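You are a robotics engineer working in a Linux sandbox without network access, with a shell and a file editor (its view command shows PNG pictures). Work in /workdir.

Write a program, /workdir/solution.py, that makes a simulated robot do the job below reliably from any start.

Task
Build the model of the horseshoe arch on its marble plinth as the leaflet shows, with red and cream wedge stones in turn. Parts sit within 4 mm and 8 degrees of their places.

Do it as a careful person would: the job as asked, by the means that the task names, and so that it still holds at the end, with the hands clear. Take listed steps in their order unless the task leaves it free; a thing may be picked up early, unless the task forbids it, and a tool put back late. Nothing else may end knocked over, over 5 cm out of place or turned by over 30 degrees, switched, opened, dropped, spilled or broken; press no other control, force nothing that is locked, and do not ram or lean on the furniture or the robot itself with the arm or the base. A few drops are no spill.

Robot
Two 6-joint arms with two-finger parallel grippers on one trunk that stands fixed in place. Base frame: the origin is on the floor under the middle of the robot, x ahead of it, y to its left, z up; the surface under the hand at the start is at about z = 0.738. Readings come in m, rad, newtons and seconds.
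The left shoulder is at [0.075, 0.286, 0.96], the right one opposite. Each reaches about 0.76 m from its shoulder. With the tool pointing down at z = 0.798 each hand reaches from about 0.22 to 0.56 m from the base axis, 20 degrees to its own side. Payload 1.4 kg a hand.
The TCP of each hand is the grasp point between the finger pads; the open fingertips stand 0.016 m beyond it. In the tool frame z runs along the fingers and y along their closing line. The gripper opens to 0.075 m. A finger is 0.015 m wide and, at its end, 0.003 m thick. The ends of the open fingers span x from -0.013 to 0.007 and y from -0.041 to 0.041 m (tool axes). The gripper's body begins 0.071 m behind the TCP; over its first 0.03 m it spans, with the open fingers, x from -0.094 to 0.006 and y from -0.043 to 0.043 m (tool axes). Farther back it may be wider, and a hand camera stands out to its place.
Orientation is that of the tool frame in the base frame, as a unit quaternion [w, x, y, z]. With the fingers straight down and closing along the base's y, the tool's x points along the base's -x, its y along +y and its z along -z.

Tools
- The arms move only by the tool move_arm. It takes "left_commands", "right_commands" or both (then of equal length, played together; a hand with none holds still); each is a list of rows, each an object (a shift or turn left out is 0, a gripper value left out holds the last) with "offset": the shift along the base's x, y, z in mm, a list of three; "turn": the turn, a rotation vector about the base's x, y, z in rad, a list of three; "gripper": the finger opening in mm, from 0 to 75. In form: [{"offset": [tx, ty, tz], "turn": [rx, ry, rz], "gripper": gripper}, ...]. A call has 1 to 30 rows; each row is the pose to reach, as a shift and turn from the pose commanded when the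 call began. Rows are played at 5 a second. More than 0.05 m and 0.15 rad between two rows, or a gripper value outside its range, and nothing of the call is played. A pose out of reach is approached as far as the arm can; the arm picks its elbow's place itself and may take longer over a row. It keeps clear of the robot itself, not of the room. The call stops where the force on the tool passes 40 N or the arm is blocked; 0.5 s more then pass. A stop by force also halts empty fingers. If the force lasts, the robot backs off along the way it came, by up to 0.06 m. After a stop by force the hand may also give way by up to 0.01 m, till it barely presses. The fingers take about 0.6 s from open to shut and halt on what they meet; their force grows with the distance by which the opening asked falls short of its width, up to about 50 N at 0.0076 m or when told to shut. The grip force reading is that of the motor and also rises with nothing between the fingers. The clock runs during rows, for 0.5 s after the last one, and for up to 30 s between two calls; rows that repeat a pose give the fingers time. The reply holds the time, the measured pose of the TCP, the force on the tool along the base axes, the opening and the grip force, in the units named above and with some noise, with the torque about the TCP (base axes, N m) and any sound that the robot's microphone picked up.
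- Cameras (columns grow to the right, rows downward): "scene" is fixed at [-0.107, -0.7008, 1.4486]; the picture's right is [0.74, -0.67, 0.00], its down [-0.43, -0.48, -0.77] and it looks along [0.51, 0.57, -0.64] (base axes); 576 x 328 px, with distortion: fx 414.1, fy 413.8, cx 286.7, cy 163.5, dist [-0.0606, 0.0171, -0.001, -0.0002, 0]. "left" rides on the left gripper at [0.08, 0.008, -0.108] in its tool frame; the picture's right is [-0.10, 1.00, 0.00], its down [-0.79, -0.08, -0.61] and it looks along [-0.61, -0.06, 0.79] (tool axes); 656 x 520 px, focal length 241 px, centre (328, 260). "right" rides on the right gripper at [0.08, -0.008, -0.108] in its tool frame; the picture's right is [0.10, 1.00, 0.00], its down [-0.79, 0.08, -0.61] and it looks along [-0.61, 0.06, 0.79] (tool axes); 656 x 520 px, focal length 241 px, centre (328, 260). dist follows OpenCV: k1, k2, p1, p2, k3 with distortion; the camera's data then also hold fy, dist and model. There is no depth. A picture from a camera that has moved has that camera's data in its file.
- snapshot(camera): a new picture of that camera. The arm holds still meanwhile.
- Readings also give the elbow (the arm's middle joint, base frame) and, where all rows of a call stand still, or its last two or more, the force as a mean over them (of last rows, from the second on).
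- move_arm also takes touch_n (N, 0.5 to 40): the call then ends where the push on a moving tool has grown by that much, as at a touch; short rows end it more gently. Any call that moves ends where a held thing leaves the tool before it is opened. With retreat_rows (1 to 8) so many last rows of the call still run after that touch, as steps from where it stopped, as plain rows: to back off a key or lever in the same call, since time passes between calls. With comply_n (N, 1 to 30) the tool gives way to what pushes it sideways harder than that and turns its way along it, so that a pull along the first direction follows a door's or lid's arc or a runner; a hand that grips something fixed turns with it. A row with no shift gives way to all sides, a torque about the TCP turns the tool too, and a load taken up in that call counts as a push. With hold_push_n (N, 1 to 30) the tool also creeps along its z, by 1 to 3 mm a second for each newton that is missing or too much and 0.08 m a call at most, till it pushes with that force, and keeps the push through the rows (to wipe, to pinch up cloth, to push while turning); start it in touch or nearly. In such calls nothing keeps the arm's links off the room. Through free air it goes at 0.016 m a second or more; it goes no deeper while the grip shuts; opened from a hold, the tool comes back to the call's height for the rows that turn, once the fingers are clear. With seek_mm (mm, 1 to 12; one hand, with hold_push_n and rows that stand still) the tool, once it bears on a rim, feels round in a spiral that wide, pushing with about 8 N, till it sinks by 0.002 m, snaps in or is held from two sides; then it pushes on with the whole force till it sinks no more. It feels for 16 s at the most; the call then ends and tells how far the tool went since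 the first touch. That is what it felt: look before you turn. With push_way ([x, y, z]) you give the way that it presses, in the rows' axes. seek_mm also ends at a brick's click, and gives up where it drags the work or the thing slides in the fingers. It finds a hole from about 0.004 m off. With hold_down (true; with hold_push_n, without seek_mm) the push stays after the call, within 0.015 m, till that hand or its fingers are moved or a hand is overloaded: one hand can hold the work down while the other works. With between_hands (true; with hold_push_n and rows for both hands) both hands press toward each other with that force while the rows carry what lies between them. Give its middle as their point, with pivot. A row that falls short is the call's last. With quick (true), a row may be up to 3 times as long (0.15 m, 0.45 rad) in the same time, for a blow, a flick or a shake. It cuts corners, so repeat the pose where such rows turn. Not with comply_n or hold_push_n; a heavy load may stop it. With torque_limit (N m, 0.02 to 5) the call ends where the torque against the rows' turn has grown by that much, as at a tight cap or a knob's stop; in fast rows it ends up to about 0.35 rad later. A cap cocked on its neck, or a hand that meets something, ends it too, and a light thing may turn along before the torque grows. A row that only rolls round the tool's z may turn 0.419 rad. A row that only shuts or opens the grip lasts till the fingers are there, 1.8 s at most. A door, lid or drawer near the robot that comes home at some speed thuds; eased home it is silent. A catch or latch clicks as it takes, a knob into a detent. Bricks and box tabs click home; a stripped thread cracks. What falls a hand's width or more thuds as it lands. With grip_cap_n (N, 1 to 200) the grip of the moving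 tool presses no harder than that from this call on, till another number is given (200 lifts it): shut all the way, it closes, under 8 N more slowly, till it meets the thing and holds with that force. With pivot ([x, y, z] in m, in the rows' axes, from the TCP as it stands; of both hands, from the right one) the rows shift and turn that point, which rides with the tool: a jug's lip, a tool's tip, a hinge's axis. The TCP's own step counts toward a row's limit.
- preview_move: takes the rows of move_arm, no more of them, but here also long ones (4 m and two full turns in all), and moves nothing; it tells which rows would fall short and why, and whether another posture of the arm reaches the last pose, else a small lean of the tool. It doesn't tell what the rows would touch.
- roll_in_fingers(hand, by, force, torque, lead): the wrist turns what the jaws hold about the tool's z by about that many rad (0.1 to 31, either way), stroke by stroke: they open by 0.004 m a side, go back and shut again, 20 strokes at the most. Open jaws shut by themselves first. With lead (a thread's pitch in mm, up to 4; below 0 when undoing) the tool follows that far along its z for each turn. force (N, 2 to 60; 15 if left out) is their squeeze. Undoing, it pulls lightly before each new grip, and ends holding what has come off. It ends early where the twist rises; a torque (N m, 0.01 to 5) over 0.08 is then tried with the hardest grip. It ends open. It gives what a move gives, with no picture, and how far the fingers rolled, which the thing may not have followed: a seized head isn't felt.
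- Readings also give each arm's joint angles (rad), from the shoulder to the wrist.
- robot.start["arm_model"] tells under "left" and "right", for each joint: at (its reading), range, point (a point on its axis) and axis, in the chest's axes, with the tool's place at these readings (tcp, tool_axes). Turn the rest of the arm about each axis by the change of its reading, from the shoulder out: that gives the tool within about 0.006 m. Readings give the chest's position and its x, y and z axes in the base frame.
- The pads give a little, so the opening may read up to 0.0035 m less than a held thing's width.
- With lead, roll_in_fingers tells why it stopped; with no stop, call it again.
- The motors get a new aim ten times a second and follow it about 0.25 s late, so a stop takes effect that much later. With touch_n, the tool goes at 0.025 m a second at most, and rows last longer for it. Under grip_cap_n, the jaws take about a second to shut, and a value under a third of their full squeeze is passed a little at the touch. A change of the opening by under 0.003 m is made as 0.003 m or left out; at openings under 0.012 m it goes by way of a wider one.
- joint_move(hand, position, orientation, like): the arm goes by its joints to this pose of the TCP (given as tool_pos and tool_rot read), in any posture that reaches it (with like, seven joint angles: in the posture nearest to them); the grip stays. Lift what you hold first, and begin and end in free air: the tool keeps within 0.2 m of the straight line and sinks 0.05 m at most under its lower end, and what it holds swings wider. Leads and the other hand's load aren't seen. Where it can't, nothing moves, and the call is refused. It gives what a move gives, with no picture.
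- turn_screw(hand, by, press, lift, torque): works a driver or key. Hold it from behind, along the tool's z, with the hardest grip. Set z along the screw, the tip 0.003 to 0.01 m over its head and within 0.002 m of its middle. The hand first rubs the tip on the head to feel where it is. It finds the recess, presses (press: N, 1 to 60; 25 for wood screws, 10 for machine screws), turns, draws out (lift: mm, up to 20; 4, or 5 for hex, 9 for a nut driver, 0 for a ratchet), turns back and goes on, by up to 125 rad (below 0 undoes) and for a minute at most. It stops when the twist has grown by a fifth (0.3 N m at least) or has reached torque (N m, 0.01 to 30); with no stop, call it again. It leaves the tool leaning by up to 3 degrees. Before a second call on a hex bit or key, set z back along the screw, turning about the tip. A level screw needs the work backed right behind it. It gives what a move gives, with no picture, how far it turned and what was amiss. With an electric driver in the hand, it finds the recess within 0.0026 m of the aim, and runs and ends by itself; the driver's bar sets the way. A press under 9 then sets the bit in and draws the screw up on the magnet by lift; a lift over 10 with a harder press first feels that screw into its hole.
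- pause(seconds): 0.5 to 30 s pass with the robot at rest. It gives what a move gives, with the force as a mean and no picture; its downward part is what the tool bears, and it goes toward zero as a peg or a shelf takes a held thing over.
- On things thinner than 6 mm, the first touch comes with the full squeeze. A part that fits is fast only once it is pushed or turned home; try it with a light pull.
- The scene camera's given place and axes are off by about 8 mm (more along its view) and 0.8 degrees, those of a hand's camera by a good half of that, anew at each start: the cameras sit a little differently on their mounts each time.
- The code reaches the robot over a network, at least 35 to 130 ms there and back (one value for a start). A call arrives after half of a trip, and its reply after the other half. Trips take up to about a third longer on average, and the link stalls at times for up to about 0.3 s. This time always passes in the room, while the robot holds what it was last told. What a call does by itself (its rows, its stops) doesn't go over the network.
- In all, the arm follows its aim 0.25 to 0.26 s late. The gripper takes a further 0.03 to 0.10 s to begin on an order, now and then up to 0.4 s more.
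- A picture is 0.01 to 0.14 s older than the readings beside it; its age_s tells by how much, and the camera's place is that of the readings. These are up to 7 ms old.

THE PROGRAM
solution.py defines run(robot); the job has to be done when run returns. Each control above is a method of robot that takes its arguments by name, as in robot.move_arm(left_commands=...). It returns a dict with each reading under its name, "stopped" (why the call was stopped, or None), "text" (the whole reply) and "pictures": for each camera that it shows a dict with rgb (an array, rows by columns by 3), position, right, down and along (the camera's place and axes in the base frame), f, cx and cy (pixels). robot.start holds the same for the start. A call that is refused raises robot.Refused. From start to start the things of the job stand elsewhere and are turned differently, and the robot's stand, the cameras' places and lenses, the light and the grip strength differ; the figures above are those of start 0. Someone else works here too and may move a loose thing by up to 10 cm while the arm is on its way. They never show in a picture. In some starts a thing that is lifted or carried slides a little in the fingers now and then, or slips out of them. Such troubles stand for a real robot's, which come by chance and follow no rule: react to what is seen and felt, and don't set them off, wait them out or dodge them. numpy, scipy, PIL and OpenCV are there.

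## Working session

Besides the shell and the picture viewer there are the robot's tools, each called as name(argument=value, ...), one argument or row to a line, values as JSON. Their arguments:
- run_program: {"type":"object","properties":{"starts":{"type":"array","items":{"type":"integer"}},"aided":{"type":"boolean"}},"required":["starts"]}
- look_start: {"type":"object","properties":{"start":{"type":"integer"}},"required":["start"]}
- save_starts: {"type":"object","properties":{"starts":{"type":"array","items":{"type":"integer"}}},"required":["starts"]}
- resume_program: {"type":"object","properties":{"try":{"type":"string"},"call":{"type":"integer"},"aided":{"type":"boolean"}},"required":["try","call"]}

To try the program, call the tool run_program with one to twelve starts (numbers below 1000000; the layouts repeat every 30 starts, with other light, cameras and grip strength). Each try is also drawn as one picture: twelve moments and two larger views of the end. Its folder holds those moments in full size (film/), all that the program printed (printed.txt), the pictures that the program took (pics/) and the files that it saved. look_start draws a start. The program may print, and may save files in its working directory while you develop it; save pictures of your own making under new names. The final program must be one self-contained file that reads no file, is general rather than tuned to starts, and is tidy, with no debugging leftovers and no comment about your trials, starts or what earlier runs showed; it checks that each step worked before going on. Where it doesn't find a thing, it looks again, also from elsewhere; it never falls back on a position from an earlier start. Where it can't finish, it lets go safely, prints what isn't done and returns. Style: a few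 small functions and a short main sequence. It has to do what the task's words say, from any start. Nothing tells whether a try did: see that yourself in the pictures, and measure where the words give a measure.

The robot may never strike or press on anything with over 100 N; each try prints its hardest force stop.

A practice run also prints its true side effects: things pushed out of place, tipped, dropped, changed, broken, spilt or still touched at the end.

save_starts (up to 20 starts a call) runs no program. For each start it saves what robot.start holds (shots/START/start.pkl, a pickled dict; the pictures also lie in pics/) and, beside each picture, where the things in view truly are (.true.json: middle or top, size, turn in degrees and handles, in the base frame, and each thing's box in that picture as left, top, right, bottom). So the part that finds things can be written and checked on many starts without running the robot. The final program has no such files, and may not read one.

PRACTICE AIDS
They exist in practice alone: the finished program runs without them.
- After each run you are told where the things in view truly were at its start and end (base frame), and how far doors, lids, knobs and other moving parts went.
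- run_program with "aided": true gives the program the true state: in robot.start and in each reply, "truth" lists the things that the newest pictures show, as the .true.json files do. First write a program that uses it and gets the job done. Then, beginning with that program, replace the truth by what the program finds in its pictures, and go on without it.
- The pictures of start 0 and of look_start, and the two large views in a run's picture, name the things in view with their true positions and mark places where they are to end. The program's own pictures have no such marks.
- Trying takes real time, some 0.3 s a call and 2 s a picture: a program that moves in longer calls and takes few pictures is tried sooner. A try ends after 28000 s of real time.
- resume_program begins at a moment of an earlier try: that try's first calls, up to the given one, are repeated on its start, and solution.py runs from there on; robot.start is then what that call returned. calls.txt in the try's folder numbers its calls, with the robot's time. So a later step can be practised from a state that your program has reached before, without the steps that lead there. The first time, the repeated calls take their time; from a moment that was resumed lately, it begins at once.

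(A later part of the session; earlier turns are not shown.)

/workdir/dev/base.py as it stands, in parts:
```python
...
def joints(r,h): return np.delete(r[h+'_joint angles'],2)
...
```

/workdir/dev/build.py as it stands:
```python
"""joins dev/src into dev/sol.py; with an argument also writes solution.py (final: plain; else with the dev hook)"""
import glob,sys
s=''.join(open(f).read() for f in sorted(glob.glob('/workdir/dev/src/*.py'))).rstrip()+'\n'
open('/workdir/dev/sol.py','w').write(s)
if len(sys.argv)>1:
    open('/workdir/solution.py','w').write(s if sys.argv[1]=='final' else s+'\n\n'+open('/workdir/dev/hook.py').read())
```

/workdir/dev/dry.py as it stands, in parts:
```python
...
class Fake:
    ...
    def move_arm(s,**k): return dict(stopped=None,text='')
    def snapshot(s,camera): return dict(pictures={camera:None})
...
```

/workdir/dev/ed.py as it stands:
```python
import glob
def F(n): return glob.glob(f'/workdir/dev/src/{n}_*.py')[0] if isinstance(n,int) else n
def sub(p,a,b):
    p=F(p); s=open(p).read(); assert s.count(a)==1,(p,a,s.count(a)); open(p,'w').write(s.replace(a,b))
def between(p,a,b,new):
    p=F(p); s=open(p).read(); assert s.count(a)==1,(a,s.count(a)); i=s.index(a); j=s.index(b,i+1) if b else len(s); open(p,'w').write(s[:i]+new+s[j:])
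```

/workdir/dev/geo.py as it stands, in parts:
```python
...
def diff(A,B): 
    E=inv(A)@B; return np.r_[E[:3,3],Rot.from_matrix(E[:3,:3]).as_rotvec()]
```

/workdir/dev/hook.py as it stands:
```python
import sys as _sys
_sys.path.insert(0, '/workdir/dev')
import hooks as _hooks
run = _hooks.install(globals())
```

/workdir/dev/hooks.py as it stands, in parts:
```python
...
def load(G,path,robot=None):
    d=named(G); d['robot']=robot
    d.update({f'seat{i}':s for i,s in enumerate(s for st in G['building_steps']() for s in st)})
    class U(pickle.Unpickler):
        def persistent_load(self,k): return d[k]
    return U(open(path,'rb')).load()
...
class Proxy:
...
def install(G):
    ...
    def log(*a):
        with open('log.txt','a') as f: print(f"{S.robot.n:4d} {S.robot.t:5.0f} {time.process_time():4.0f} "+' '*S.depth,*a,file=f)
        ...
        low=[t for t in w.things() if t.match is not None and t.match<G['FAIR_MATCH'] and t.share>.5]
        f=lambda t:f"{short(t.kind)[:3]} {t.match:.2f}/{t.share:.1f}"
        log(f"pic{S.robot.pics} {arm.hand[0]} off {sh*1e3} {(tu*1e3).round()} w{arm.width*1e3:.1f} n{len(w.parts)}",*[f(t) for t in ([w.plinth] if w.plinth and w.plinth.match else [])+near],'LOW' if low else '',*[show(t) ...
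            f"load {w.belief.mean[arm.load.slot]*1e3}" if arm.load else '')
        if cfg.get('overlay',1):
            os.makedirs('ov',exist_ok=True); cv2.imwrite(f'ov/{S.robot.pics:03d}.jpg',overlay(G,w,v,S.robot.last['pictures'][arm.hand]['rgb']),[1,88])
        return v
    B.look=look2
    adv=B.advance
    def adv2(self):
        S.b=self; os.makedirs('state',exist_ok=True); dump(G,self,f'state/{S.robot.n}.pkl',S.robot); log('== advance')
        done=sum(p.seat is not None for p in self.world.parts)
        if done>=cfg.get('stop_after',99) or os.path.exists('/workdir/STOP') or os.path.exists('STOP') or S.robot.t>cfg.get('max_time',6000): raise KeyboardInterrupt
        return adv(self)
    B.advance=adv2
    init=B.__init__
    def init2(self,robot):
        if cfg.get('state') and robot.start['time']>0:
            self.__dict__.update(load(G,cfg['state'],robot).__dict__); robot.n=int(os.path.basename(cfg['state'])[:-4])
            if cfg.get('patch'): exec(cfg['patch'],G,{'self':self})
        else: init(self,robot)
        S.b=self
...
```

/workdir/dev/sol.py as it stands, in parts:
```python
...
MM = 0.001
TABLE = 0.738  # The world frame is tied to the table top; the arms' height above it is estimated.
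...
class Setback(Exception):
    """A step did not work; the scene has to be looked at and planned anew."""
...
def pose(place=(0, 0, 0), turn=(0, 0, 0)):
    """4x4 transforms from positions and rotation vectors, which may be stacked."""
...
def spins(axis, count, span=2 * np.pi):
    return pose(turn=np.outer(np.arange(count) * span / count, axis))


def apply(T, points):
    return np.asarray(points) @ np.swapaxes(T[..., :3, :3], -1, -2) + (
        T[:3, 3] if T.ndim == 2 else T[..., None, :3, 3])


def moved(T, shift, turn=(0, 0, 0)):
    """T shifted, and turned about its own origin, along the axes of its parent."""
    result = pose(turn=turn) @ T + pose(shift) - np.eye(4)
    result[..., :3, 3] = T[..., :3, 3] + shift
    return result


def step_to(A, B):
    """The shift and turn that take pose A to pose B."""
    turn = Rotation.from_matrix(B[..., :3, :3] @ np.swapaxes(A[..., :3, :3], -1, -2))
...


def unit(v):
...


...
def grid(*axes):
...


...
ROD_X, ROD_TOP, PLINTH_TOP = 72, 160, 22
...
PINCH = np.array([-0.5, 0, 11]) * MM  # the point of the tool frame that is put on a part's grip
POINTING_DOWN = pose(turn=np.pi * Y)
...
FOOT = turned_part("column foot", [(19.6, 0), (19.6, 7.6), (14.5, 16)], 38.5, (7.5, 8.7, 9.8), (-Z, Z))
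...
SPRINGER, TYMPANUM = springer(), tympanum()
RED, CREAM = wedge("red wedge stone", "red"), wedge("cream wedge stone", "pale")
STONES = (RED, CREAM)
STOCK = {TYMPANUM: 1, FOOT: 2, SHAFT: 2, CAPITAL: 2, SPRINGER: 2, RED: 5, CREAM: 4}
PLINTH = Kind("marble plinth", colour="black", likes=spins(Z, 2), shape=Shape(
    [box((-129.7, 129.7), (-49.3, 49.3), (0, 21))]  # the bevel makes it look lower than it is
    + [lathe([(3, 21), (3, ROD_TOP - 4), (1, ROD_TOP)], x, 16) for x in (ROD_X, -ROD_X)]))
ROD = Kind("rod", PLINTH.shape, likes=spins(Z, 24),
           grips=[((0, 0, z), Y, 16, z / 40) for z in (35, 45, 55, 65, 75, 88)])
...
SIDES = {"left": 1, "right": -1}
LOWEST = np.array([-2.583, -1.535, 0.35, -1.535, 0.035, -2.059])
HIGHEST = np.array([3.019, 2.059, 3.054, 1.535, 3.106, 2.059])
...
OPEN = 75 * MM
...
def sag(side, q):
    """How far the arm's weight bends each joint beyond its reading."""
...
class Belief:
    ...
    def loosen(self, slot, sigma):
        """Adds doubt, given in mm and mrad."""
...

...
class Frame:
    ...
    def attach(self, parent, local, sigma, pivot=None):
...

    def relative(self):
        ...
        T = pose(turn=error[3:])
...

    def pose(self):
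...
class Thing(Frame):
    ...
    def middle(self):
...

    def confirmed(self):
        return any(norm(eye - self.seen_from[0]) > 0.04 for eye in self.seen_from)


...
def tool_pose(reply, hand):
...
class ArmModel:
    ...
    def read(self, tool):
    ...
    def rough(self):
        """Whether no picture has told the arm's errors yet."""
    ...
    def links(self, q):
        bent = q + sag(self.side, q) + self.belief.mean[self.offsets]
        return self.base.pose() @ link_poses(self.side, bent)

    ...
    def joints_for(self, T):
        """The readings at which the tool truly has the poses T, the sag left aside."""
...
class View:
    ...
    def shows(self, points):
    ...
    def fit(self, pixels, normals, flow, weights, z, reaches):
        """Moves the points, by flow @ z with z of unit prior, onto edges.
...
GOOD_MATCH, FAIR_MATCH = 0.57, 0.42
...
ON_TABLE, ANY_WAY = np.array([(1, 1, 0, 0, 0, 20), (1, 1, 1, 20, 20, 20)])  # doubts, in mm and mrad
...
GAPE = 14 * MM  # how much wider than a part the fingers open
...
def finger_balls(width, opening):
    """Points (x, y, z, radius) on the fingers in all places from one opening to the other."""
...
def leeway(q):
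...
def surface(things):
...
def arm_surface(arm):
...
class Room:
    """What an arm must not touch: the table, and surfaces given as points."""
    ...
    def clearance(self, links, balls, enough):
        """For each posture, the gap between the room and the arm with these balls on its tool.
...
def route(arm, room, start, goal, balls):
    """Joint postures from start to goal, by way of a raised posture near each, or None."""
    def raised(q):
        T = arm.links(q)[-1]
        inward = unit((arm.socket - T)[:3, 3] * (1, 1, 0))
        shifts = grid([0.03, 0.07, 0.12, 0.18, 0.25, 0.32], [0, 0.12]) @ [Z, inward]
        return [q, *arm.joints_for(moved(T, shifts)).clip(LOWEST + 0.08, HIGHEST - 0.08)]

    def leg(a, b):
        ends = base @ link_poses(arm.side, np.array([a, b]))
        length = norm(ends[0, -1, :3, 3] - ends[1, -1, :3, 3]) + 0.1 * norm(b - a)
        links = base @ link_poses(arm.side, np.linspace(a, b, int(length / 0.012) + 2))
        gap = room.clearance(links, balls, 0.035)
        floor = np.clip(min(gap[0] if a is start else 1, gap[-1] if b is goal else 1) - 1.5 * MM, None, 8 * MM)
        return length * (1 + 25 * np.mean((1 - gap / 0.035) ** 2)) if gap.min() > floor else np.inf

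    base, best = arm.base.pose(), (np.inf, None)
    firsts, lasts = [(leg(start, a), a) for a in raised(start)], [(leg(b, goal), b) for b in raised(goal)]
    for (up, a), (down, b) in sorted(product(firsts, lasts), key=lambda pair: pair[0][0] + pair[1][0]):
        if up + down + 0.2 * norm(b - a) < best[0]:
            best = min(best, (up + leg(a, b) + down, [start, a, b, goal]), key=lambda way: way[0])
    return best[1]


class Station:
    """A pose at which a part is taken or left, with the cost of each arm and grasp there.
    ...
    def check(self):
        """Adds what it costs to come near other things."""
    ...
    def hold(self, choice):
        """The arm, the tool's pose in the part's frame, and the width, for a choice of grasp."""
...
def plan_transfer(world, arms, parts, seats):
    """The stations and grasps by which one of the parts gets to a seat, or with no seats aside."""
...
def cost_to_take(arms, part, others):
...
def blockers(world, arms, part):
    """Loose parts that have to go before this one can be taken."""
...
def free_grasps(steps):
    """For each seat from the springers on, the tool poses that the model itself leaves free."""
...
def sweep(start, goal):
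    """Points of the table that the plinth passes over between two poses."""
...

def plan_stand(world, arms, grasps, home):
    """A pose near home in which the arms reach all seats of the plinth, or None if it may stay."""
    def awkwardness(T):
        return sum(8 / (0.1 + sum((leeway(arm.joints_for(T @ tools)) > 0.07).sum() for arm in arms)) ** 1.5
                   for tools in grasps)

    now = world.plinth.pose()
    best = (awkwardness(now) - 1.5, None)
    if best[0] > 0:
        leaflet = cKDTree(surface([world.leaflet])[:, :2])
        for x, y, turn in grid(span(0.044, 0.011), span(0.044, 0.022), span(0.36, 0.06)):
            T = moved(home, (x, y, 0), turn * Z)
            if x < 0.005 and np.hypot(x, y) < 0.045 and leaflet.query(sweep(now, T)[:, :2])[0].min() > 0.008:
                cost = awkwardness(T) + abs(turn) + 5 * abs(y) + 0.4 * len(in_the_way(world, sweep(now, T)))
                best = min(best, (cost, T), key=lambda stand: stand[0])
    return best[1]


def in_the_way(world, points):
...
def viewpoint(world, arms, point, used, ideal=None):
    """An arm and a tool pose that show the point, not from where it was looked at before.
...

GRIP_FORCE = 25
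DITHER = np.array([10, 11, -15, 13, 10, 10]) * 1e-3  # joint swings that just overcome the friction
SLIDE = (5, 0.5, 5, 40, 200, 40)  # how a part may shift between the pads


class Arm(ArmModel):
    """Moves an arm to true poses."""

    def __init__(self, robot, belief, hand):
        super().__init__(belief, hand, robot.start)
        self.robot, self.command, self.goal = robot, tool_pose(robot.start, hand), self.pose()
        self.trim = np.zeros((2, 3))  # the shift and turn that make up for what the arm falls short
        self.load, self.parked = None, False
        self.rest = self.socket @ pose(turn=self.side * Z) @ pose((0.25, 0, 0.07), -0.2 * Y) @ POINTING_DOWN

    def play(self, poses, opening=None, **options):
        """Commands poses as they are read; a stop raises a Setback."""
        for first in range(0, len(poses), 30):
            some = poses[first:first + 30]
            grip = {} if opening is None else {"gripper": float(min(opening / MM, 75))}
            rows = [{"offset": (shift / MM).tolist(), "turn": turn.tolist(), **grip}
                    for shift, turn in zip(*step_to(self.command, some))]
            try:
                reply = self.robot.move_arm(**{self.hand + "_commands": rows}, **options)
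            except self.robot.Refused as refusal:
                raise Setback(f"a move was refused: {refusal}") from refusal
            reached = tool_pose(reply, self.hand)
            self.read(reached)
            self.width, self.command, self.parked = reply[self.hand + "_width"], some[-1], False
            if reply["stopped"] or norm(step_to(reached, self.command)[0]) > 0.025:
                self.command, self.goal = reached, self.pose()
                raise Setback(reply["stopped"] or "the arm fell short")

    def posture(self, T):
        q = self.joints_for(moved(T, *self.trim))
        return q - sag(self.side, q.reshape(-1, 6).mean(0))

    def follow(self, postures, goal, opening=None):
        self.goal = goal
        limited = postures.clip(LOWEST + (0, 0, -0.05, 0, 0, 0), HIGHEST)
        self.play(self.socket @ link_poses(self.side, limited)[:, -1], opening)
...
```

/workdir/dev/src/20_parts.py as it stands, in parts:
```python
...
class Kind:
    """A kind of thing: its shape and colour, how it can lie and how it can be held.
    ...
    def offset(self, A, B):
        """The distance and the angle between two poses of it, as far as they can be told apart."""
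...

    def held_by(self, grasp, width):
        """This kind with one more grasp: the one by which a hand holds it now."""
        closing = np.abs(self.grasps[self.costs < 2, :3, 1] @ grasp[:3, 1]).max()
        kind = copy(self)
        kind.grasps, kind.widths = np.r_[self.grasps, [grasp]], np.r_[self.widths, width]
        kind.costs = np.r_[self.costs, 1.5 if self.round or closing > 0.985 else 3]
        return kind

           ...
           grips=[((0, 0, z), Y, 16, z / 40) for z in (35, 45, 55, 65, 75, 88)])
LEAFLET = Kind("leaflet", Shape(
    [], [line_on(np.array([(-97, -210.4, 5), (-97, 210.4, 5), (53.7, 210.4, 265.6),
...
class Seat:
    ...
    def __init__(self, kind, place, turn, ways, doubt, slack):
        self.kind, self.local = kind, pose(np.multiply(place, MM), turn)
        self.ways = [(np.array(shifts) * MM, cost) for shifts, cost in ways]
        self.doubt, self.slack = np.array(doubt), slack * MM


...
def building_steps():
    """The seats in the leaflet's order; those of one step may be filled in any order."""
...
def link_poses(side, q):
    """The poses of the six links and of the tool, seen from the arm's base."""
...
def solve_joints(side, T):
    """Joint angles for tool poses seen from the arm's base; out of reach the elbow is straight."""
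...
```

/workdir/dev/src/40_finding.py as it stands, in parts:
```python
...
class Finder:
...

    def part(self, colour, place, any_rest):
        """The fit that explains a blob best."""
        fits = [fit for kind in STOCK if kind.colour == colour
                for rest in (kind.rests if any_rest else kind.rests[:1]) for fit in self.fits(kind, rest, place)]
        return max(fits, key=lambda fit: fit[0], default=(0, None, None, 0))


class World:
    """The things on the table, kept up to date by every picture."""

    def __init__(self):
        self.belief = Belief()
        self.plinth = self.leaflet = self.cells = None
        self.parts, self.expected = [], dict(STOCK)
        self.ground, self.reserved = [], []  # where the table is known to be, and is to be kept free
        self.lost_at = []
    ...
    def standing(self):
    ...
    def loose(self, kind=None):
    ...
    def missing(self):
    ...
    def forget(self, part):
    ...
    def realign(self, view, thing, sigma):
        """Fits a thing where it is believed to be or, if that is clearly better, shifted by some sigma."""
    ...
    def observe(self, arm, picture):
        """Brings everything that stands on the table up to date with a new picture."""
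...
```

```bash
cd /workdir/dev && python - <<'E'
from ed import *
between(40,"    def part(self, colour","class World:",'''    def part(self, colour, place, any_rest):
        """The fit that explains a blob best; a fair fit gives the place for a second round."""
        best = (0, None, None, 0)
        for _ in range(2):
            fits = [fit for kind in STOCK if kind.colour == colour
                    for rest in (kind.rests if any_rest else kind.rests[:1]) for fit in self.fits(kind, rest, place)]
            best = max([best, *fits], key=lambda fit: fit[0])
            if best[0] < FAIR_MATCH:
                break
            place = apply(best[2], best[1].shape.middle)
        return best


''')
sub(20,"LEAFLET = Kind(",'''OUTER_FACE = Kind("outer face of a stone", RED.shape, likes=spins(Z, 2), grips=[((0, 0, 26), Y, 0, 0)])
LEAFLET = Kind(''')
between(60,"GRIP_FORCE = 25",None,'''GRIP_FORCE = 25
DITHER = np.array([10, 12, -13, 11, 10, 10]) * 1e-3  # joint swings that just overcome the friction
SLIDE = (5, 0.5, 5, 40, 200, 40)  # how a part may shift between the pads


class Arm(ArmModel):
    """Moves an arm to true poses."""

    def __init__(self, robot, belief, hand):
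        super().__init__(belief, hand, robot.start)
        self.robot, self.command, self.goal = robot, tool_pose(robot.start, hand), self.pose()
        self.trim = np.zeros((2, 3))  # the shift and turn that make up for what the arm falls short
        self.load, self.parked = None, False
        self.failures = []  # tool poses at which a step did not work
        self.rest = self.socket @ pose(turn=self.side * Z) @ pose((0.25, 0, 0.07), -0.2 * Y) @ POINTING_DOWN

    def play(self, poses, opening=None, **options):
        """Commands poses as they are read; a stop raises a Setback."""
        for first in range(0, len(poses), 30):
            some = poses[first:first + 30]
            grip = {} if opening is None else {"gripper": float(min(opening / MM, 75))}
            rows = [{"offset": (shift / MM).tolist(), "turn": turn.tolist(), **grip}
                    for shift, turn in zip(*step_to(self.command, some))]
            try:
                reply = self.robot.move_arm(**{self.hand + "_commands": rows}, **options)
            except self.robot.Refused as refusal:
                raise Setback(f"a move was refused: {refusal}") from refusal
            reached = tool_pose(reply, self.hand)
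            self.read(reached)
            self.width, self.command, self.parked = reply[self.hand + "_width"], some[-1], False
            if reply["stopped"] or norm(step_to(reached, self.command)[0]) > 0.025:
                self.command, self.goal = reached, self.pose()
                raise Setback(reply["stopped"] or "the arm fell short")

    def posture(self, T):
        q = self.joints_for(moved(T, *self.trim))
        return q - sag(self.side, q.reshape(-1, 6).mean(0))

    def follow(self, postures, goal, opening=None):
        self.goal = goal
        limited = postures.clip(LOWEST + (0, 0, -0.05, 0, 0, 0), HIGHEST)
        self.play(self.socket @ link_poses(self.side, limited)[:, -1], opening)

    def glide(self, T, step=0.008, dither=0.45, settle=0.0):
        """Moves straight to T.  Dither on the way and fading dither at the end unstick the joints."""
        shift, turn = step_to(self.goal, T)
        count = int(max(norm(shift) / step, norm(turn) / 0.06)) + 1
        fading = np.linspace(settle, 0, int(12 * settle) + 1)
        share = np.r_[np.arange(1, count + 1) / count, np.ones(len(fading))][:, None]
        swing = np.r_[np.full(count, dither), fading] * (-1) ** np.arange(len(share))
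        self.follow(self.posture(moved(self.goal, share * shift, share * turn)) + np.outer(swing, DITHER), T)

    def travel(self, T, room, opening=None):
        """Moves to T round whatever is in the way, and slowly where it comes near."""
        balls = finger_balls(self.width, opening or self.width)[::3]
        if self.load:
            points = self.load.kind.shape.skin
            points = apply(self.load.relative(), points[::len(points) // 60])
            balls = np.r_[balls, np.c_[points, np.zeros(len(points))]]
        way = route(self, room, solve_joints(self.side, inv(self.socket) @ self.command), self.posture(T), balls)
        if way is None:
            raise Setback("there is no free way for the arm")
        fine = np.concatenate([np.linspace(a, b, 50) for a, b in zip(way, way[1:])])
        links = self.links(fine)
        strides = room.clearance(links[1:], balls, 0.05).clip(min=0.006) * 0.8
        shifts, turns = (norm(step, axis=1) for step in step_to(links[:-1, -1], links[1:, -1]))
        rows = np.r_[0, np.max([shifts / strides, turns / 0.13, np.abs(np.diff(fine, axis=0)).max(1) / 0.17], 0).cumsum()]
        count = int(rows[-1]) + 3
        speed = np.minimum(np.arange(1, count + 1), np.arange(count, 0, -1)).clip(max=3)
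        times = speed.cumsum() / speed.sum() * rows[-1]
        self.follow(np.transpose([np.interp(times, rows, joint) for joint in fine.T]), T, opening)

    def open(self, opening):
        if abs(self.width - min(opening, OPEN)) > 3 * MM:
            self.play(np.array([self.command]), opening)

    def shut(self):
        self.play(np.array([self.command] * 3), 0, grip_cap_n=GRIP_FORCE)

    def learn_trim(self):
        self.trim += 0.25 * np.clip(step_to(self.pose(), self.goal), [[-0.003], [-0.015]], [[0.003], [0.015]])
        self.trim *= 0.9


# ---------------------------------------------------------------- looking, taking and leaving

class Hands:
    """What both arms can do, with the help of their cameras."""

    def __init__(self, robot):
        self.robot, self.world, self.steps = robot, World(), building_steps()
        self.arms = [Arm(robot, self.world.belief, hand) for hand in SIDES]
        self.seats = [seat for step in self.steps for seat in step]
        self.looks = []

    def travel(self, arm, T, opening=None):
        other = self.arms[arm is self.arms[0]]
        if T is not arm.rest:
            self.park(other)
        arm.travel(T, Room(surface(self.world.standing()), arm_surface(other)), opening)

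    def park(self, arm):
        if not arm.parked:
            self.travel(arm, arm.rest)
            arm.parked = True

    def look(self, arm):
        view = self.world.observe(arm, self.robot.snapshot(camera=arm.hand)["pictures"][arm.hand])
        if arm.load:
            self.world.belief.loosen(arm.load.slot, (0.15, 0.03, 0.15, 1, 4, 1))
            self.world.realign(view, arm.load, SLIDE)
        return view

    def look_at(self, point, arms=None, ideal=None):
        used = [eye for target, eye in self.looks if norm(target - point) < 0.08]
        arm, T = viewpoint(self.world, arms or self.arms, point, used, ideal)
        self.looks.append((point, (T @ arm.mount)[:3, 3] if arm else point))
        if arm:
            self.travel(arm, T)
            return self.look(arm)

    def inspect(self, parts, arms=None):
        """Measures seated parts from the front; one that shows from nowhere is lost."""
        world, unseen = self.world, parts
        for attempt in range(4):
            point = np.mean([part.middle() for part in unseen], 0)
            view = self.look_at(point, None if attempt else arms, apply(world.plinth.pose(), (0, -0.25, 0.27)))
            for part in unseen if view else ():
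                world.belief.loosen(part.slot, 0.5 * part.seat.doubt)
                world.realign(view, part, 5 * part.seat.doubt)
            unseen = [part for part in unseen if not (view and part.shows())]
            if not unseen:
                return
        self.lose(unseen[-1], f"the {unseen[-1].kind.name} is not on its seat")

    def lose(self, part, why):
        self.world.forget(part)
        self.world.upset = True
        raise Setback(why)

    def check_load(self, arm):
        if arm.width < 12 * MM:
            part, arm.load = arm.load, None
            self.lose(part, f"the {part.kind.name} slipped out of the fingers")

    def steer(self, arm, target, tolerance, tries=2):
        """Brings the tool to target(), which every picture tells better."""
        for _ in range(tries):
            if leeway(arm.posture(target())) < -0.03:
                raise Setback("the place is out of reach")
            arm.glide(target(), 0.006, settle=1)
            self.look(arm)
            arm.learn_trim()
            shift, turn = step_to(arm.pose(), target())
            if np.hypot(norm(shift * (1, 1, 0.6)), 0.04 * norm(turn)) < tolerance:
                break

    def pick(self, station, choice):
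        arm, grasp, width = station.hold(choice)
        part, planned = station.owner, station.owner.pose()
        square, opening = inv(planned) @ station.pose, OPEN if station.wide else width + GAPE

        def target(shift=0 * Z):
            if part not in self.world.parts or not part.kind.near(planned, part.pose(), 0.006, 0.12):
                raise Setback(f"the {part.kind.name} is not where it was")
            upright = part.kind.round and abs(planned[2, 2]) > 0.9
            return moved((moved(planned, (part.pose() - planned)[:3, 3]) if upright else part.pose()) @ square @ grasp, shift)

        self.travel(arm, target(station.shifts[0]), opening)
        self.look(arm)
        way_out = [target(shift) for shift in station.shifts[-2::-1]]
        if part.share > 0.5 and (part.match or 0) < FAIR_MATCH:
            self.lose(part, f"the {part.kind.name} does not show where it was")
        try:
            arm.glide(way_out[-1], settle=0.6)
            self.steer(arm, target, (1.1 if part.kind is FOOT else 1.8) * MM)
            held = inv(arm.pose()) @ target() @ inv(grasp)
            arm.shut()
            if not -5 * MM < arm.width - width < (25 if station.wide else 4) * MM:
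                arm.open(opening)
                self.lose(part, f"the fingers did not close on the {part.kind.name}")
            shift, turn = step_to(inv(grasp), held)
            doubt = (3, 1, 3, 150, 50, 150) if station.wide else (0.7, 0.3, 0.7, 12, 20, 12)
            part.attach(arm, moved(inv(grasp), shift * (1, 0, 1), turn * Y), doubt, PINCH)
            arm.load, part.seat = part, None
        finally:
            for T in way_out:
                arm.glide(T)
        self.check_load(arm)
        self.look(arm)

    def part_in(self, seat):
        return next((part for part in self.world.parts if part.seat is seat), None)

    def target_of(self, seat):
        """A seat's pose in the plinth's frame; the panel follows the springers, the stones the panel."""
        if seat.kind is TYMPANUM:
            right, left = (apply(self.part_in(s).relative(), -0.02 * X)[1] for s in self.steps[3])
            return moved(seat.local, (right + left) / 2 * Y, (right - left) / 0.104 * Z)
        if seat.kind in STONES:
            panel = self.steps[4][0]
            return self.part_in(panel).relative() @ inv(panel.local) @ seat.local
        return seat.local

    def place(self, station, choice):
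        """Brings the held part to a seat or to a stop on the table, and lets go once it is there."""
        arm, grasp, _ = station.hold(choice)
        part, seat, plinth = arm.load, station.owner, self.world.plinth
        part.local = part.local @ inv(grasp @ part.relative())  # the same pose, as the plan sees it

        def target(shift):
            self.check_load(arm)
            goal = plinth.pose() @ self.target_of(seat) if seat else station.pose
            if not part.kind.near(goal, station.pose, 0.008, 0.1):
                raise Setback("the plinth was moved")
            if not part.kind.near(part.relative(), inv(grasp), 0.003, 0.1):
                raise Setback(f"the {part.kind.name} slid in the fingers")
            return moved(goal, shift) @ inv(part.relative())

        self.travel(arm, target(station.shifts[0]))
        self.look(arm)
        way_out = [target(shift) for shift in station.shifts[-2::-1]]
        try:
            if seat:
                self.insert(arm, station, target)
            else:
                arm.glide(target(station.shifts[-1]), 0.005, settle=0.5)
            self.check_load(arm)
            arm.open(arm.width + GAPE - 2 * MM)
            arm.load, part.seat, part.judged_from = None, seat, np.inf
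            if seat:
                part.attach(plinth, self.target_of(seat), seat.doubt, seat.pivot)
            else:
                part.attach(None, station.pose, 1.5 * ON_TABLE)
        finally:
            for T in way_out:
                arm.glide(T)
        view = self.look(arm)
        if seat:
            self.world.realign(view, part, 4 * seat.doubt)
            if not (part.kind.round and part.shows()):
                self.inspect([part] if part.kind.round else self.arch(), [arm])

    def arch(self):
        """The seated parts that can still be knocked out of place."""
        seats = self.seats[8:] if self.part_in(self.seats[8]) else self.steps[3]
        return [part for part in map(self.part_in, seats) if part]

    def insert(self, arm, station, target):
        """Takes the held part onto its rod or into its groove; where it stops short, aims anew."""
        aim, home = station.shifts[1:]
        way, axes = unit(aim - home), self.world.plinth.pose()[:3, :3]
        for aside in np.array([0 * Y, 0 * Y, Y, -Y, 2 * Y, -2 * Y]) @ axes.T * MM:
            self.steer(arm, lambda: target(aim + aside), 1.3 * MM)
            if norm(aim - home) < 0.02:
                if self.advance_to(arm, target, home + aside, way, station.owner.slack):
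                    return
            elif self.advance_to(arm, target, aim + aside - 0.012 * way, way, 3.5 * MM) \\
                    and self.advance_to(arm, target, home, way, station.owner.slack):
                return
        raise Setback(f"the {station.kind.name} did not go in")

    def advance_to(self, arm, target, shift, way, slack):
        """Moves in against the way, gently; gives whether the part got to the shift."""
        beyond = 0
        for _ in range(3):
            T = target(shift - beyond * way)
            arm.glide(T, max(1.5 * MM, norm(step_to(arm.goal, T)[0]) / 20), settle=0.5)
            self.look(arm)
            short = step_to(target(shift) @ pose(PINCH), arm.pose() @ pose(PINCH))[0]
            if short @ way < slack and norm(short) < slack + 3 * MM:
                return True
            if short @ way > 5 * MM and beyond:
                break
            beyond += 1 * MM
        return False

    def carry(self, parts, seats):
        """Does the next pick or place that brings one of the parts to a seat, or else aside."""
        stations, choices = plan_transfer(self.world, self.arms, parts, seats)
        if stations:
            held = parts[0].parent in self.arms
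            try:
                (self.place if held else self.pick)(stations[held], choices[0])
            except Setback:
                arm, grasp, _ = stations[held].hold(choices[0])
                arm.failures.append(stations[held].pose @ grasp)
                raise
        return bool(stations)

    def set_aside(self, part, depth=3):
        """Moves a part to a free spot, and before it whatever keeps the hand from it."""
        if part.parent in self.arms or self.carry([part], []):
            return self.carry([part], [])
        return depth and not part.seat and self.make_room(part, depth - 1)

    def make_room(self, part, depth=3):
        others = blockers(self.world, self.arms, part)
        arm = min(self.arms, key=lambda arm: norm(arm.socket[:3, 3] - part.middle()))
        lane = part.middle() + np.outer(np.linspace(0, 0.25, 50), unit(arm.socket[:3, 3] - part.middle()))
        self.world.reserved += [lane + 0.03 * Y, lane - 0.03 * Y] * bool(others)
        return any(self.set_aside(other, depth) for other in others)

    def push_home(self, part):
        """Pushes a low stone that stands out back against the panel, with shut fingers."""
        home = self.world.plinth.pose() @ self.target_of(part.seat)
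        out = home[:3, 2] * (1, 1, 0)
        others = Room(surface(thing for thing in self.world.standing() if thing is not part))
        station = Station(OUTER_FACE, home, self.arms, others, (0.025 * out, 0 * out)).check()
        if np.isinf(station.costs.min()):
            return False
        arm, grasp, _ = station.hold(station.costs.min(2).argmin())
        arm.failures.append(home @ grasp)  # should it be needed again, another way is tried

        def target(gap):
            return moved(self.world.plinth.pose() @ self.target_of(part.seat) @ grasp, gap * out)

        self.travel(arm, moved(target(0.03), 0.01 * Z), 1 * MM)
        self.look(arm)
        self.steer(arm, lambda: target(0.015), 1.5 * MM)
        try:
            arm.glide(target(-1.5 * MM), 1 * MM, settle=0.5)
        finally:
            arm.glide(target(0.03))
        self.inspect(self.arch(), [arm])
        return True

    def pull_rod(self, x, shift):
        """Takes the rod at x low down and draws it by the shift, and the plinth with it."""
        world = self.world

        def rod():
            return world.plinth.pose() @ pose(x * X)

        station = Station(ROD, rod(), self.arms, Room(surface(world.standing())), (0.1 * Z, 0 * Z)).check()
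        station.costs += Station(ROD, moved(rod(), shift), self.arms, Room(surface(world.loose() + [world.leaflet])),
                                 (0.1 * Z, 0 * Z)).check().costs
        if np.isinf(station.costs.min()):
            return False
        arm, grasp, width = station.hold(station.costs.min(2).argmin())
        self.travel(arm, moved(rod() @ grasp, (ROD_TOP * MM + 0.03 - grasp[2, 3]) * Z), width + GAPE)
        above = arm.goal
        self.look(arm)
        try:
            self.steer(arm, lambda: rod() @ grasp, 1.5 * MM)
            arm.shut()
            end = moved(arm.goal, shift)
            arm.glide(end, 0.003)
            arm.glide(moved(end, step_to(arm.pose(), end)[0] * (1, 1, 0)), 0.002)
            arm.glide(moved(end, step_to(end, arm.pose())[0] * (1, 1, 0)), 0.002)
        finally:
            arm.open(width + GAPE)
            arm.glide(moved(arm.goal, (above - arm.goal)[2, 3] * Z))
        axis = unit(rod()[:3, 3] + shift - apply(world.plinth.pose(), -x * X)) * np.sign(x)
        world.plinth.attach(None, pose(rod()[:3, 3] + shift - x * axis, np.arctan2(axis[1], axis[0]) * Z), 4 * ON_TABLE)
        self.look(arm)
        return True


# ---------------------------------------------------------------- the job

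class Builder(Hands):
    def __init__(self, robot):
        super().__init__(robot)
        self.stand = None  # the plinth's pose when its reach was last checked
        self.pushes = 0

    def survey(self):
        """Finds the plinth and the leaflet, and learns both arms' errors from them."""
        world = self.world
        for arm in self.arms:
            arm.open(OPEN)
        for y in (0.01, -0.01, -0.35, 0.35, -0.15, 0.15, -0.55, 0.55) * 2:
            if not world.plinth:
                self.look_at(np.array([0.5, y, TABLE]), [self.arms[y < 0]])
        if not world.plinth:
            raise Setback("the plinth was not found")
        for arm in sorted(self.arms, key=lambda arm: arm.parked):
            for i, (x, y) in enumerate([(0, 0), (0, 0), (0, 0), (0, 0.2), (0.15, 0.2), (-0.15, 0.2)] * 2):
                if i < 3 or arm.rough() or not world.leaflet:
                    self.look_at(apply(world.plinth.pose(), (x, y, 0.07)), [arm])
        if not world.leaflet:
            raise Setback("the leaflet, which the arms have to avoid, was not found")

    def search(self):
        """Looks round until every part is accounted for, or the whole table has been seen twice."""
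        world, tried = self.world, []
        sights = list(world.cells[[290, 70, 290, 70, 180, 180, 340, 20], [55, 55, 130, 130, 45, 125, 90, 90]]) * 2
        while world.missing() and sights:
            unsure = [part for part in world.loose() if not part.confirmed()
                      and part.kind in world.missing() and tried.count(part) < 2]
            if unsure:
                hand = min(self.arms, key=lambda arm: arm.parked).pose()[:3, 3]
                tried.append(min(unsure, key=lambda part: norm(part.middle() - hand)))
                self.look_at(tried[-1].middle())
            else:
                self.look_at(np.r_[(world.lost_at or sights).pop(0)[:2], TABLE + 0.015])
            world.upset |= len(sights) <= 8
        for part in world.loose():
            if not part.confirmed():
                world.forget(part)
        world.lost_at.clear()
        world.expected = {kind: min(count, sum(part.kind is kind for part in world.parts))
                          for kind, count in STOCK.items()}
        world.ground = world.ground or [*apply(world.plinth.pose(), PLINTH.shape.pieces[0])[:, :2],
                                        *(part.middle()[:2] for part in world.parts)]

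    def draw_plinth_near(self):
        """If a seat is out of reach, shifts the plinth, by less than 5 cm and 30 degrees."""
        world = self.world
        goal = plan_stand(world, self.arms, free_grasps(self.steps))
        if goal is not None:
            world.reserved = [sweep(world.plinth.pose(), goal)]
            for part in in_the_way(world, world.reserved[0]):
                self.set_aside(part)
            for _ in range(6):
                shifts = {x: apply(goal, x * X) - apply(world.plinth.pose(), x * X) for x in (ROD_X * MM, -ROD_X * MM)}
                x = max(shifts, key=lambda x: norm(shifts[x]))
                if norm(shifts[x]) < 0.007 or not self.pull_rod(x, shifts[x] * min(1, 0.035 / norm(shifts[x]))):
                    break
        world.reserved = []

    def fetch_shut_in(self):
        """Brings out the parts that the growing model would keep the hands from."""
        world = self.world
        for part in world.loose():
            last = max(i for i, seat in enumerate(self.seats) if seat.kind is part.kind)
            model = [apply(world.plinth.pose() @ seat.local, seat.kind.shape.skin) for seat in self.seats[:last]]
            bare = surface([world.plinth, world.leaflet])
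            if part in world.parts and (cost_to_take(self.arms, part, np.concatenate([bare, *model]))
                                        > cost_to_take(self.arms, part, bare) + 2):
                self.set_aside(part)

    def prepare(self):
        """Makes sure that all parts are known and, each time the plinth stands anew, within reach."""
        world = self.world
        if not world.leaflet:
            self.survey()
        self.search()
        if self.stand is None or not PLINTH.near(self.stand, world.plinth.pose(), 0.01, 0.1):
            self.draw_plinth_near()
            self.fetch_shut_in()
            self.stand = world.plinth.pose()

    def sits(self, seat):
        part = self.part_in(seat)
        angle = 0.045 if seat.kind is SPRINGER and part in self.arch() else 0.11
        return bool(part) and seat.kind.near(part.relative(), seat.local, 3 * MM, angle)

    def open_seats(self):
        """The seats that the first unfinished step still has to fill."""
        return next(filter(None, ([seat for seat in step if not self.sits(seat)] for step in self.steps)), [])

    def mend(self, seats):
        """Pushes back a low stone, or takes off what was built on top of a seat that needs work."""
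        for seat in seats:
            part = self.part_in(seat)
            if part and seat in self.steps[5] + self.steps[6] and self.pushes < 6:
                if 1.5 * MM < apply(inv(self.target_of(seat)), part.relative()[:3, 3])[2] < 0.012:
                    self.pushes += 1
                    if self.push_home(part):
                        return True
        step = next(i for i, step in enumerate(self.steps) if seats[0] in step)
        above = [part for later in self.steps[step + 1:] for part in map(self.part_in, later) if part]
        return bool(above) and self.set_aside(above[-1])

    def advance(self):
        """Does one more move toward the finished model; gives False when none is left to do."""
        self.looks.clear()
        held = [arm.load for arm in self.arms if arm.load]
        for part in held:
            self.check_load(part.parent)
        if not held:
            self.prepare()
            for arm in sorted(self.arms, key=lambda arm: arm.parked):
                if not self.open_seats():
                    self.inspect(self.arch(), [arm])
        seats = self.open_seats()
        if not held and (not seats or self.mend(seats)):
            return bool(seats)
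        parts = held or [part for part in map(self.part_in, seats) if part][:1] or self.world.loose(seats[0].kind)
        seats = [seat for seat in seats if self.part_in(seat) in (None, *parts)]
        if parts and seats and parts[0].kind is seats[0].kind and self.carry(parts, seats):
            return True
        return self.set_aside(held[0]) if held else any(self.make_room(part) for part in parts)


def run(robot):
    builder, setbacks = Builder(robot), 0
    for _ in range(200):
        try:
            if setbacks > 30 or not builder.advance():
                break
        except Setback as setback:
            setbacks += 1
            print("Trying again:", setback)
    left = [seat.kind.name for seat in builder.seats if not builder.sits(seat)]
    print("Not in place: " + ", ".join(left) if left else "The arch is built.")
''')
sub(20,'''    def held_by(self''','''    def near(self, A, B, distance, angle):
        return np.all(np.less(self.offset(A, B), (distance, angle)))

    def held_by(self''')
sub(20,"        self.doubt, self.slack = np.array(doubt), slack * MM\n","        self.doubt, self.slack = np.array(doubt), slack * MM\n")
sub(60,"seat.doubt, seat.pivot)","seat.doubt)")
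sub(30,"        bent = q + sag(self.side, q) +","        bent = q + sag(self.side, q.reshape(-1, 6)[-1]) +")
sub(50,"def plan_stand(world, arms, grasps, home):\n    \"\"\"A pose near home in which","def plan_stand(world, arms, grasps):\n    \"\"\"A nearby pose in which")
sub(50,"moved(home, (x","moved(now, (x")
between(50,"    def raised(q):","    firsts, lasts =",'''    def raised(q):
        T = arm.links(q)[-1]
        inward = unit((arm.socket - T)[:3, 3] * (1, 1, 0))
        shifts = grid([0.03, 0.07, 0.12, 0.18, 0.25, 0.32], [0, 0.12]) @ [Z, inward]
        return [q, *arm.joints_for(moved(T, shifts)).clip(LOWEST + 0.08, HIGHEST - 0.08)]

    def leg(a, b):
        ends = link_poses(arm.side, np.array([a, b]))
        length = norm(ends[0, -1, :3, 3] - ends[1, -1, :3, 3]) + 0.1 * norm(b - a)
        gap = room.clearance(arm.links(np.linspace(a, b, int(length / 0.012) + 2)), balls, 0.035)
        floor = np.clip(min(gap[0] if a is start else 1, gap[-1] if b is goal else 1) - 1.5 * MM, None, 8 * MM)
        return length * (1 + 25 * np.mean((1 - gap / 0.035) ** 2)) if gap.min() > floor else np.inf

    best = (np.inf, None)
''')
sub('hooks.py',"            if cfg.get('patch')","            for a in self.arms: a.__dict__.setdefault('failures',[])\n            self.__dict__.setdefault('pushes',0)\n            if cfg.get('patch')")
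sub('hooks.py',"    adv=B.advance",'''    insp=B.inspect
    def insp2(self,parts,*a):
        insp(self,parts,*a)
        log('  arch',*[f"s{self.seats.index(p.seat)}{((p.relative()-p.seat.local)[:3,3]*1e3)}{np.degrees(p.kind.offset(p.relative(),p.seat.local)[1]):.0f}m{100*(p.match or 0):.0f}".replace(' ',',').replace(',,',',').replace('[,','[') for p in parts])
    B.inspect=insp2
    adv=B.advance''')
sub(30,"    def confirmed(self):",'''    def shows(self):
        return self.share > 0.3 and (self.match or 0) > GOOD_MATCH

    def confirmed(self):''')
E
cat > cfg.json <<'E'
{"max_time":2200,"state":"/workdir/runs/015_start9/state/719.pkl","trace":["survey","look_at","inspect","pick","place","advance_to","push_home","set_aside","make_room","pull_rod","draw_plinth_near","fetch_shut_in"]}
E
python build.py x
```

```text
(no output)
```

resume_program(
  try="015_start9",
  call=719,
  aided=true,
)

```text
start 9: the program ran to its end; ended at 2205 s after 198 calls; force stops 0; side effects: arch wedge8 is still touched; picture: runs/017_start9/film.png
truly, at the start (base frame, m): marble plinth middle [0.461, 0.027, 0.817], turned -94.0 degrees; column foot middle [0.489, 0.412, 0.745], turned -171.0 degrees; column shaft middle [0.408, 0.278, 0.772], turned 12.0 degrees; column capital middle [0.479, 0.278, 0.749], turned -117.0 degrees; springer block middle [0.331, 0.131, 0.755], turned 172.0 degrees; column foot middle [0.333, -0.327, 0.745], turned -49.0 degrees; column shaft middle [0.465, -0.412, 0.772], turned 92.0 degrees; column capital middle [0.34, -0.246, 0.749], turned 106.0 degrees; springer block middle [0.444, -0.318, 0.755], turned 146.0 degrees; tympanum panel middle [0.244, 0.443, 0.781], turned -82.0 degrees; red wedge stone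 middle [0.251, 0.19, 0.749], turned -93.0 degrees; cream wedge stone middle [0.33, -0.025, 0.749], turned -56.0 degrees; red wedge stone middle [0.423, 0.35, 0.749], turned -102.0 degrees; cream wedge stone middle [0.38, -0.156, 0.749], turned -89.0 degrees; red wedge stone middle [0.262, 0.007, 0.749], turned -76.0 degrees; cream wedge stone middle [0.316, 0.228, 0.749], turned -58.0 degrees
truly, at the end (base frame, m): marble plinth middle [0.461, 0.027, 0.817], turned -94.0 degrees; column foot middle [0.466, 0.098, 0.767], turned -54.0 degrees; column shaft middle [0.466, 0.098, 0.81], turned -21.0 degrees; column capital middle [0.466, 0.098, 0.857], turned -158.0 degrees; springer block middle [0.465, 0.093, 0.887], turned 86.0 degrees; column foot middle [0.456, -0.045, 0.767], turned -16.0 degrees; column shaft middle [0.457, -0.045, 0.81], turned 98.0 degrees; column capital middle [0.456, -0.046, 0.857], turned -167.0 degrees; tympanum panel middle [0.461, 0.026, 0.921], turned 85.0 degrees; red wedge stone middle [0.319, 0.262, 0.749], turned -91.0 degrees; cream wedge stone middle [0.362, 0.173, 0.749], turned 28.0 degrees; red wedge stone middle [0.468, 0.104, 0.917], turned -90.0 degrees; cream wedge stone middle [0.341, -0.268, 0.749], turned 88.0 degrees; red wedge stone middle [0.454, -0.056, 0.917], turned -96.0 degrees; cream wedge stone middle [0.301, 0.117, 0.749], turned -121.0 degrees; red wedge stone middle [0.311, -0.135, 0.749], turned -33.0 degrees
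2 setbacks; calls 917 pics 67 cpu 150 real 2717; stopped by dev
```

```bash
cd /workdir; cat dev/cfg.json; ls runs | tail -20; wc -l dev/src/*; wc -l runs/017_start9/log.txt
```

```text
{"max_time":2200,"state":"/workdir/runs/015_start9/state/719.pkl","trace":["survey","look_at","inspect","pick","place","advance_to","push_home","set_aside","make_room","pull_rod","draw_plinth_near","fetch_shut_in"]}
007_start4
007_start9
008_start9
009_start4
010_start32
010_start36
010_start37
010_start41
010_start43
010_start44
010_start46
010_start51
010_start55
014_start9
015_start0
015_start12
015_start9
016_start0
016_start12
017_start9
  160 dev/src/10_geometry.py
  224 dev/src/20_parts.py
  272 dev/src/30_belief.py
  325 dev/src/40_finding.py
  328 dev/src/50_planning.py
  500 dev/src/60_acting.py
 1809 total
188 runs/017_start9/log.txt
```

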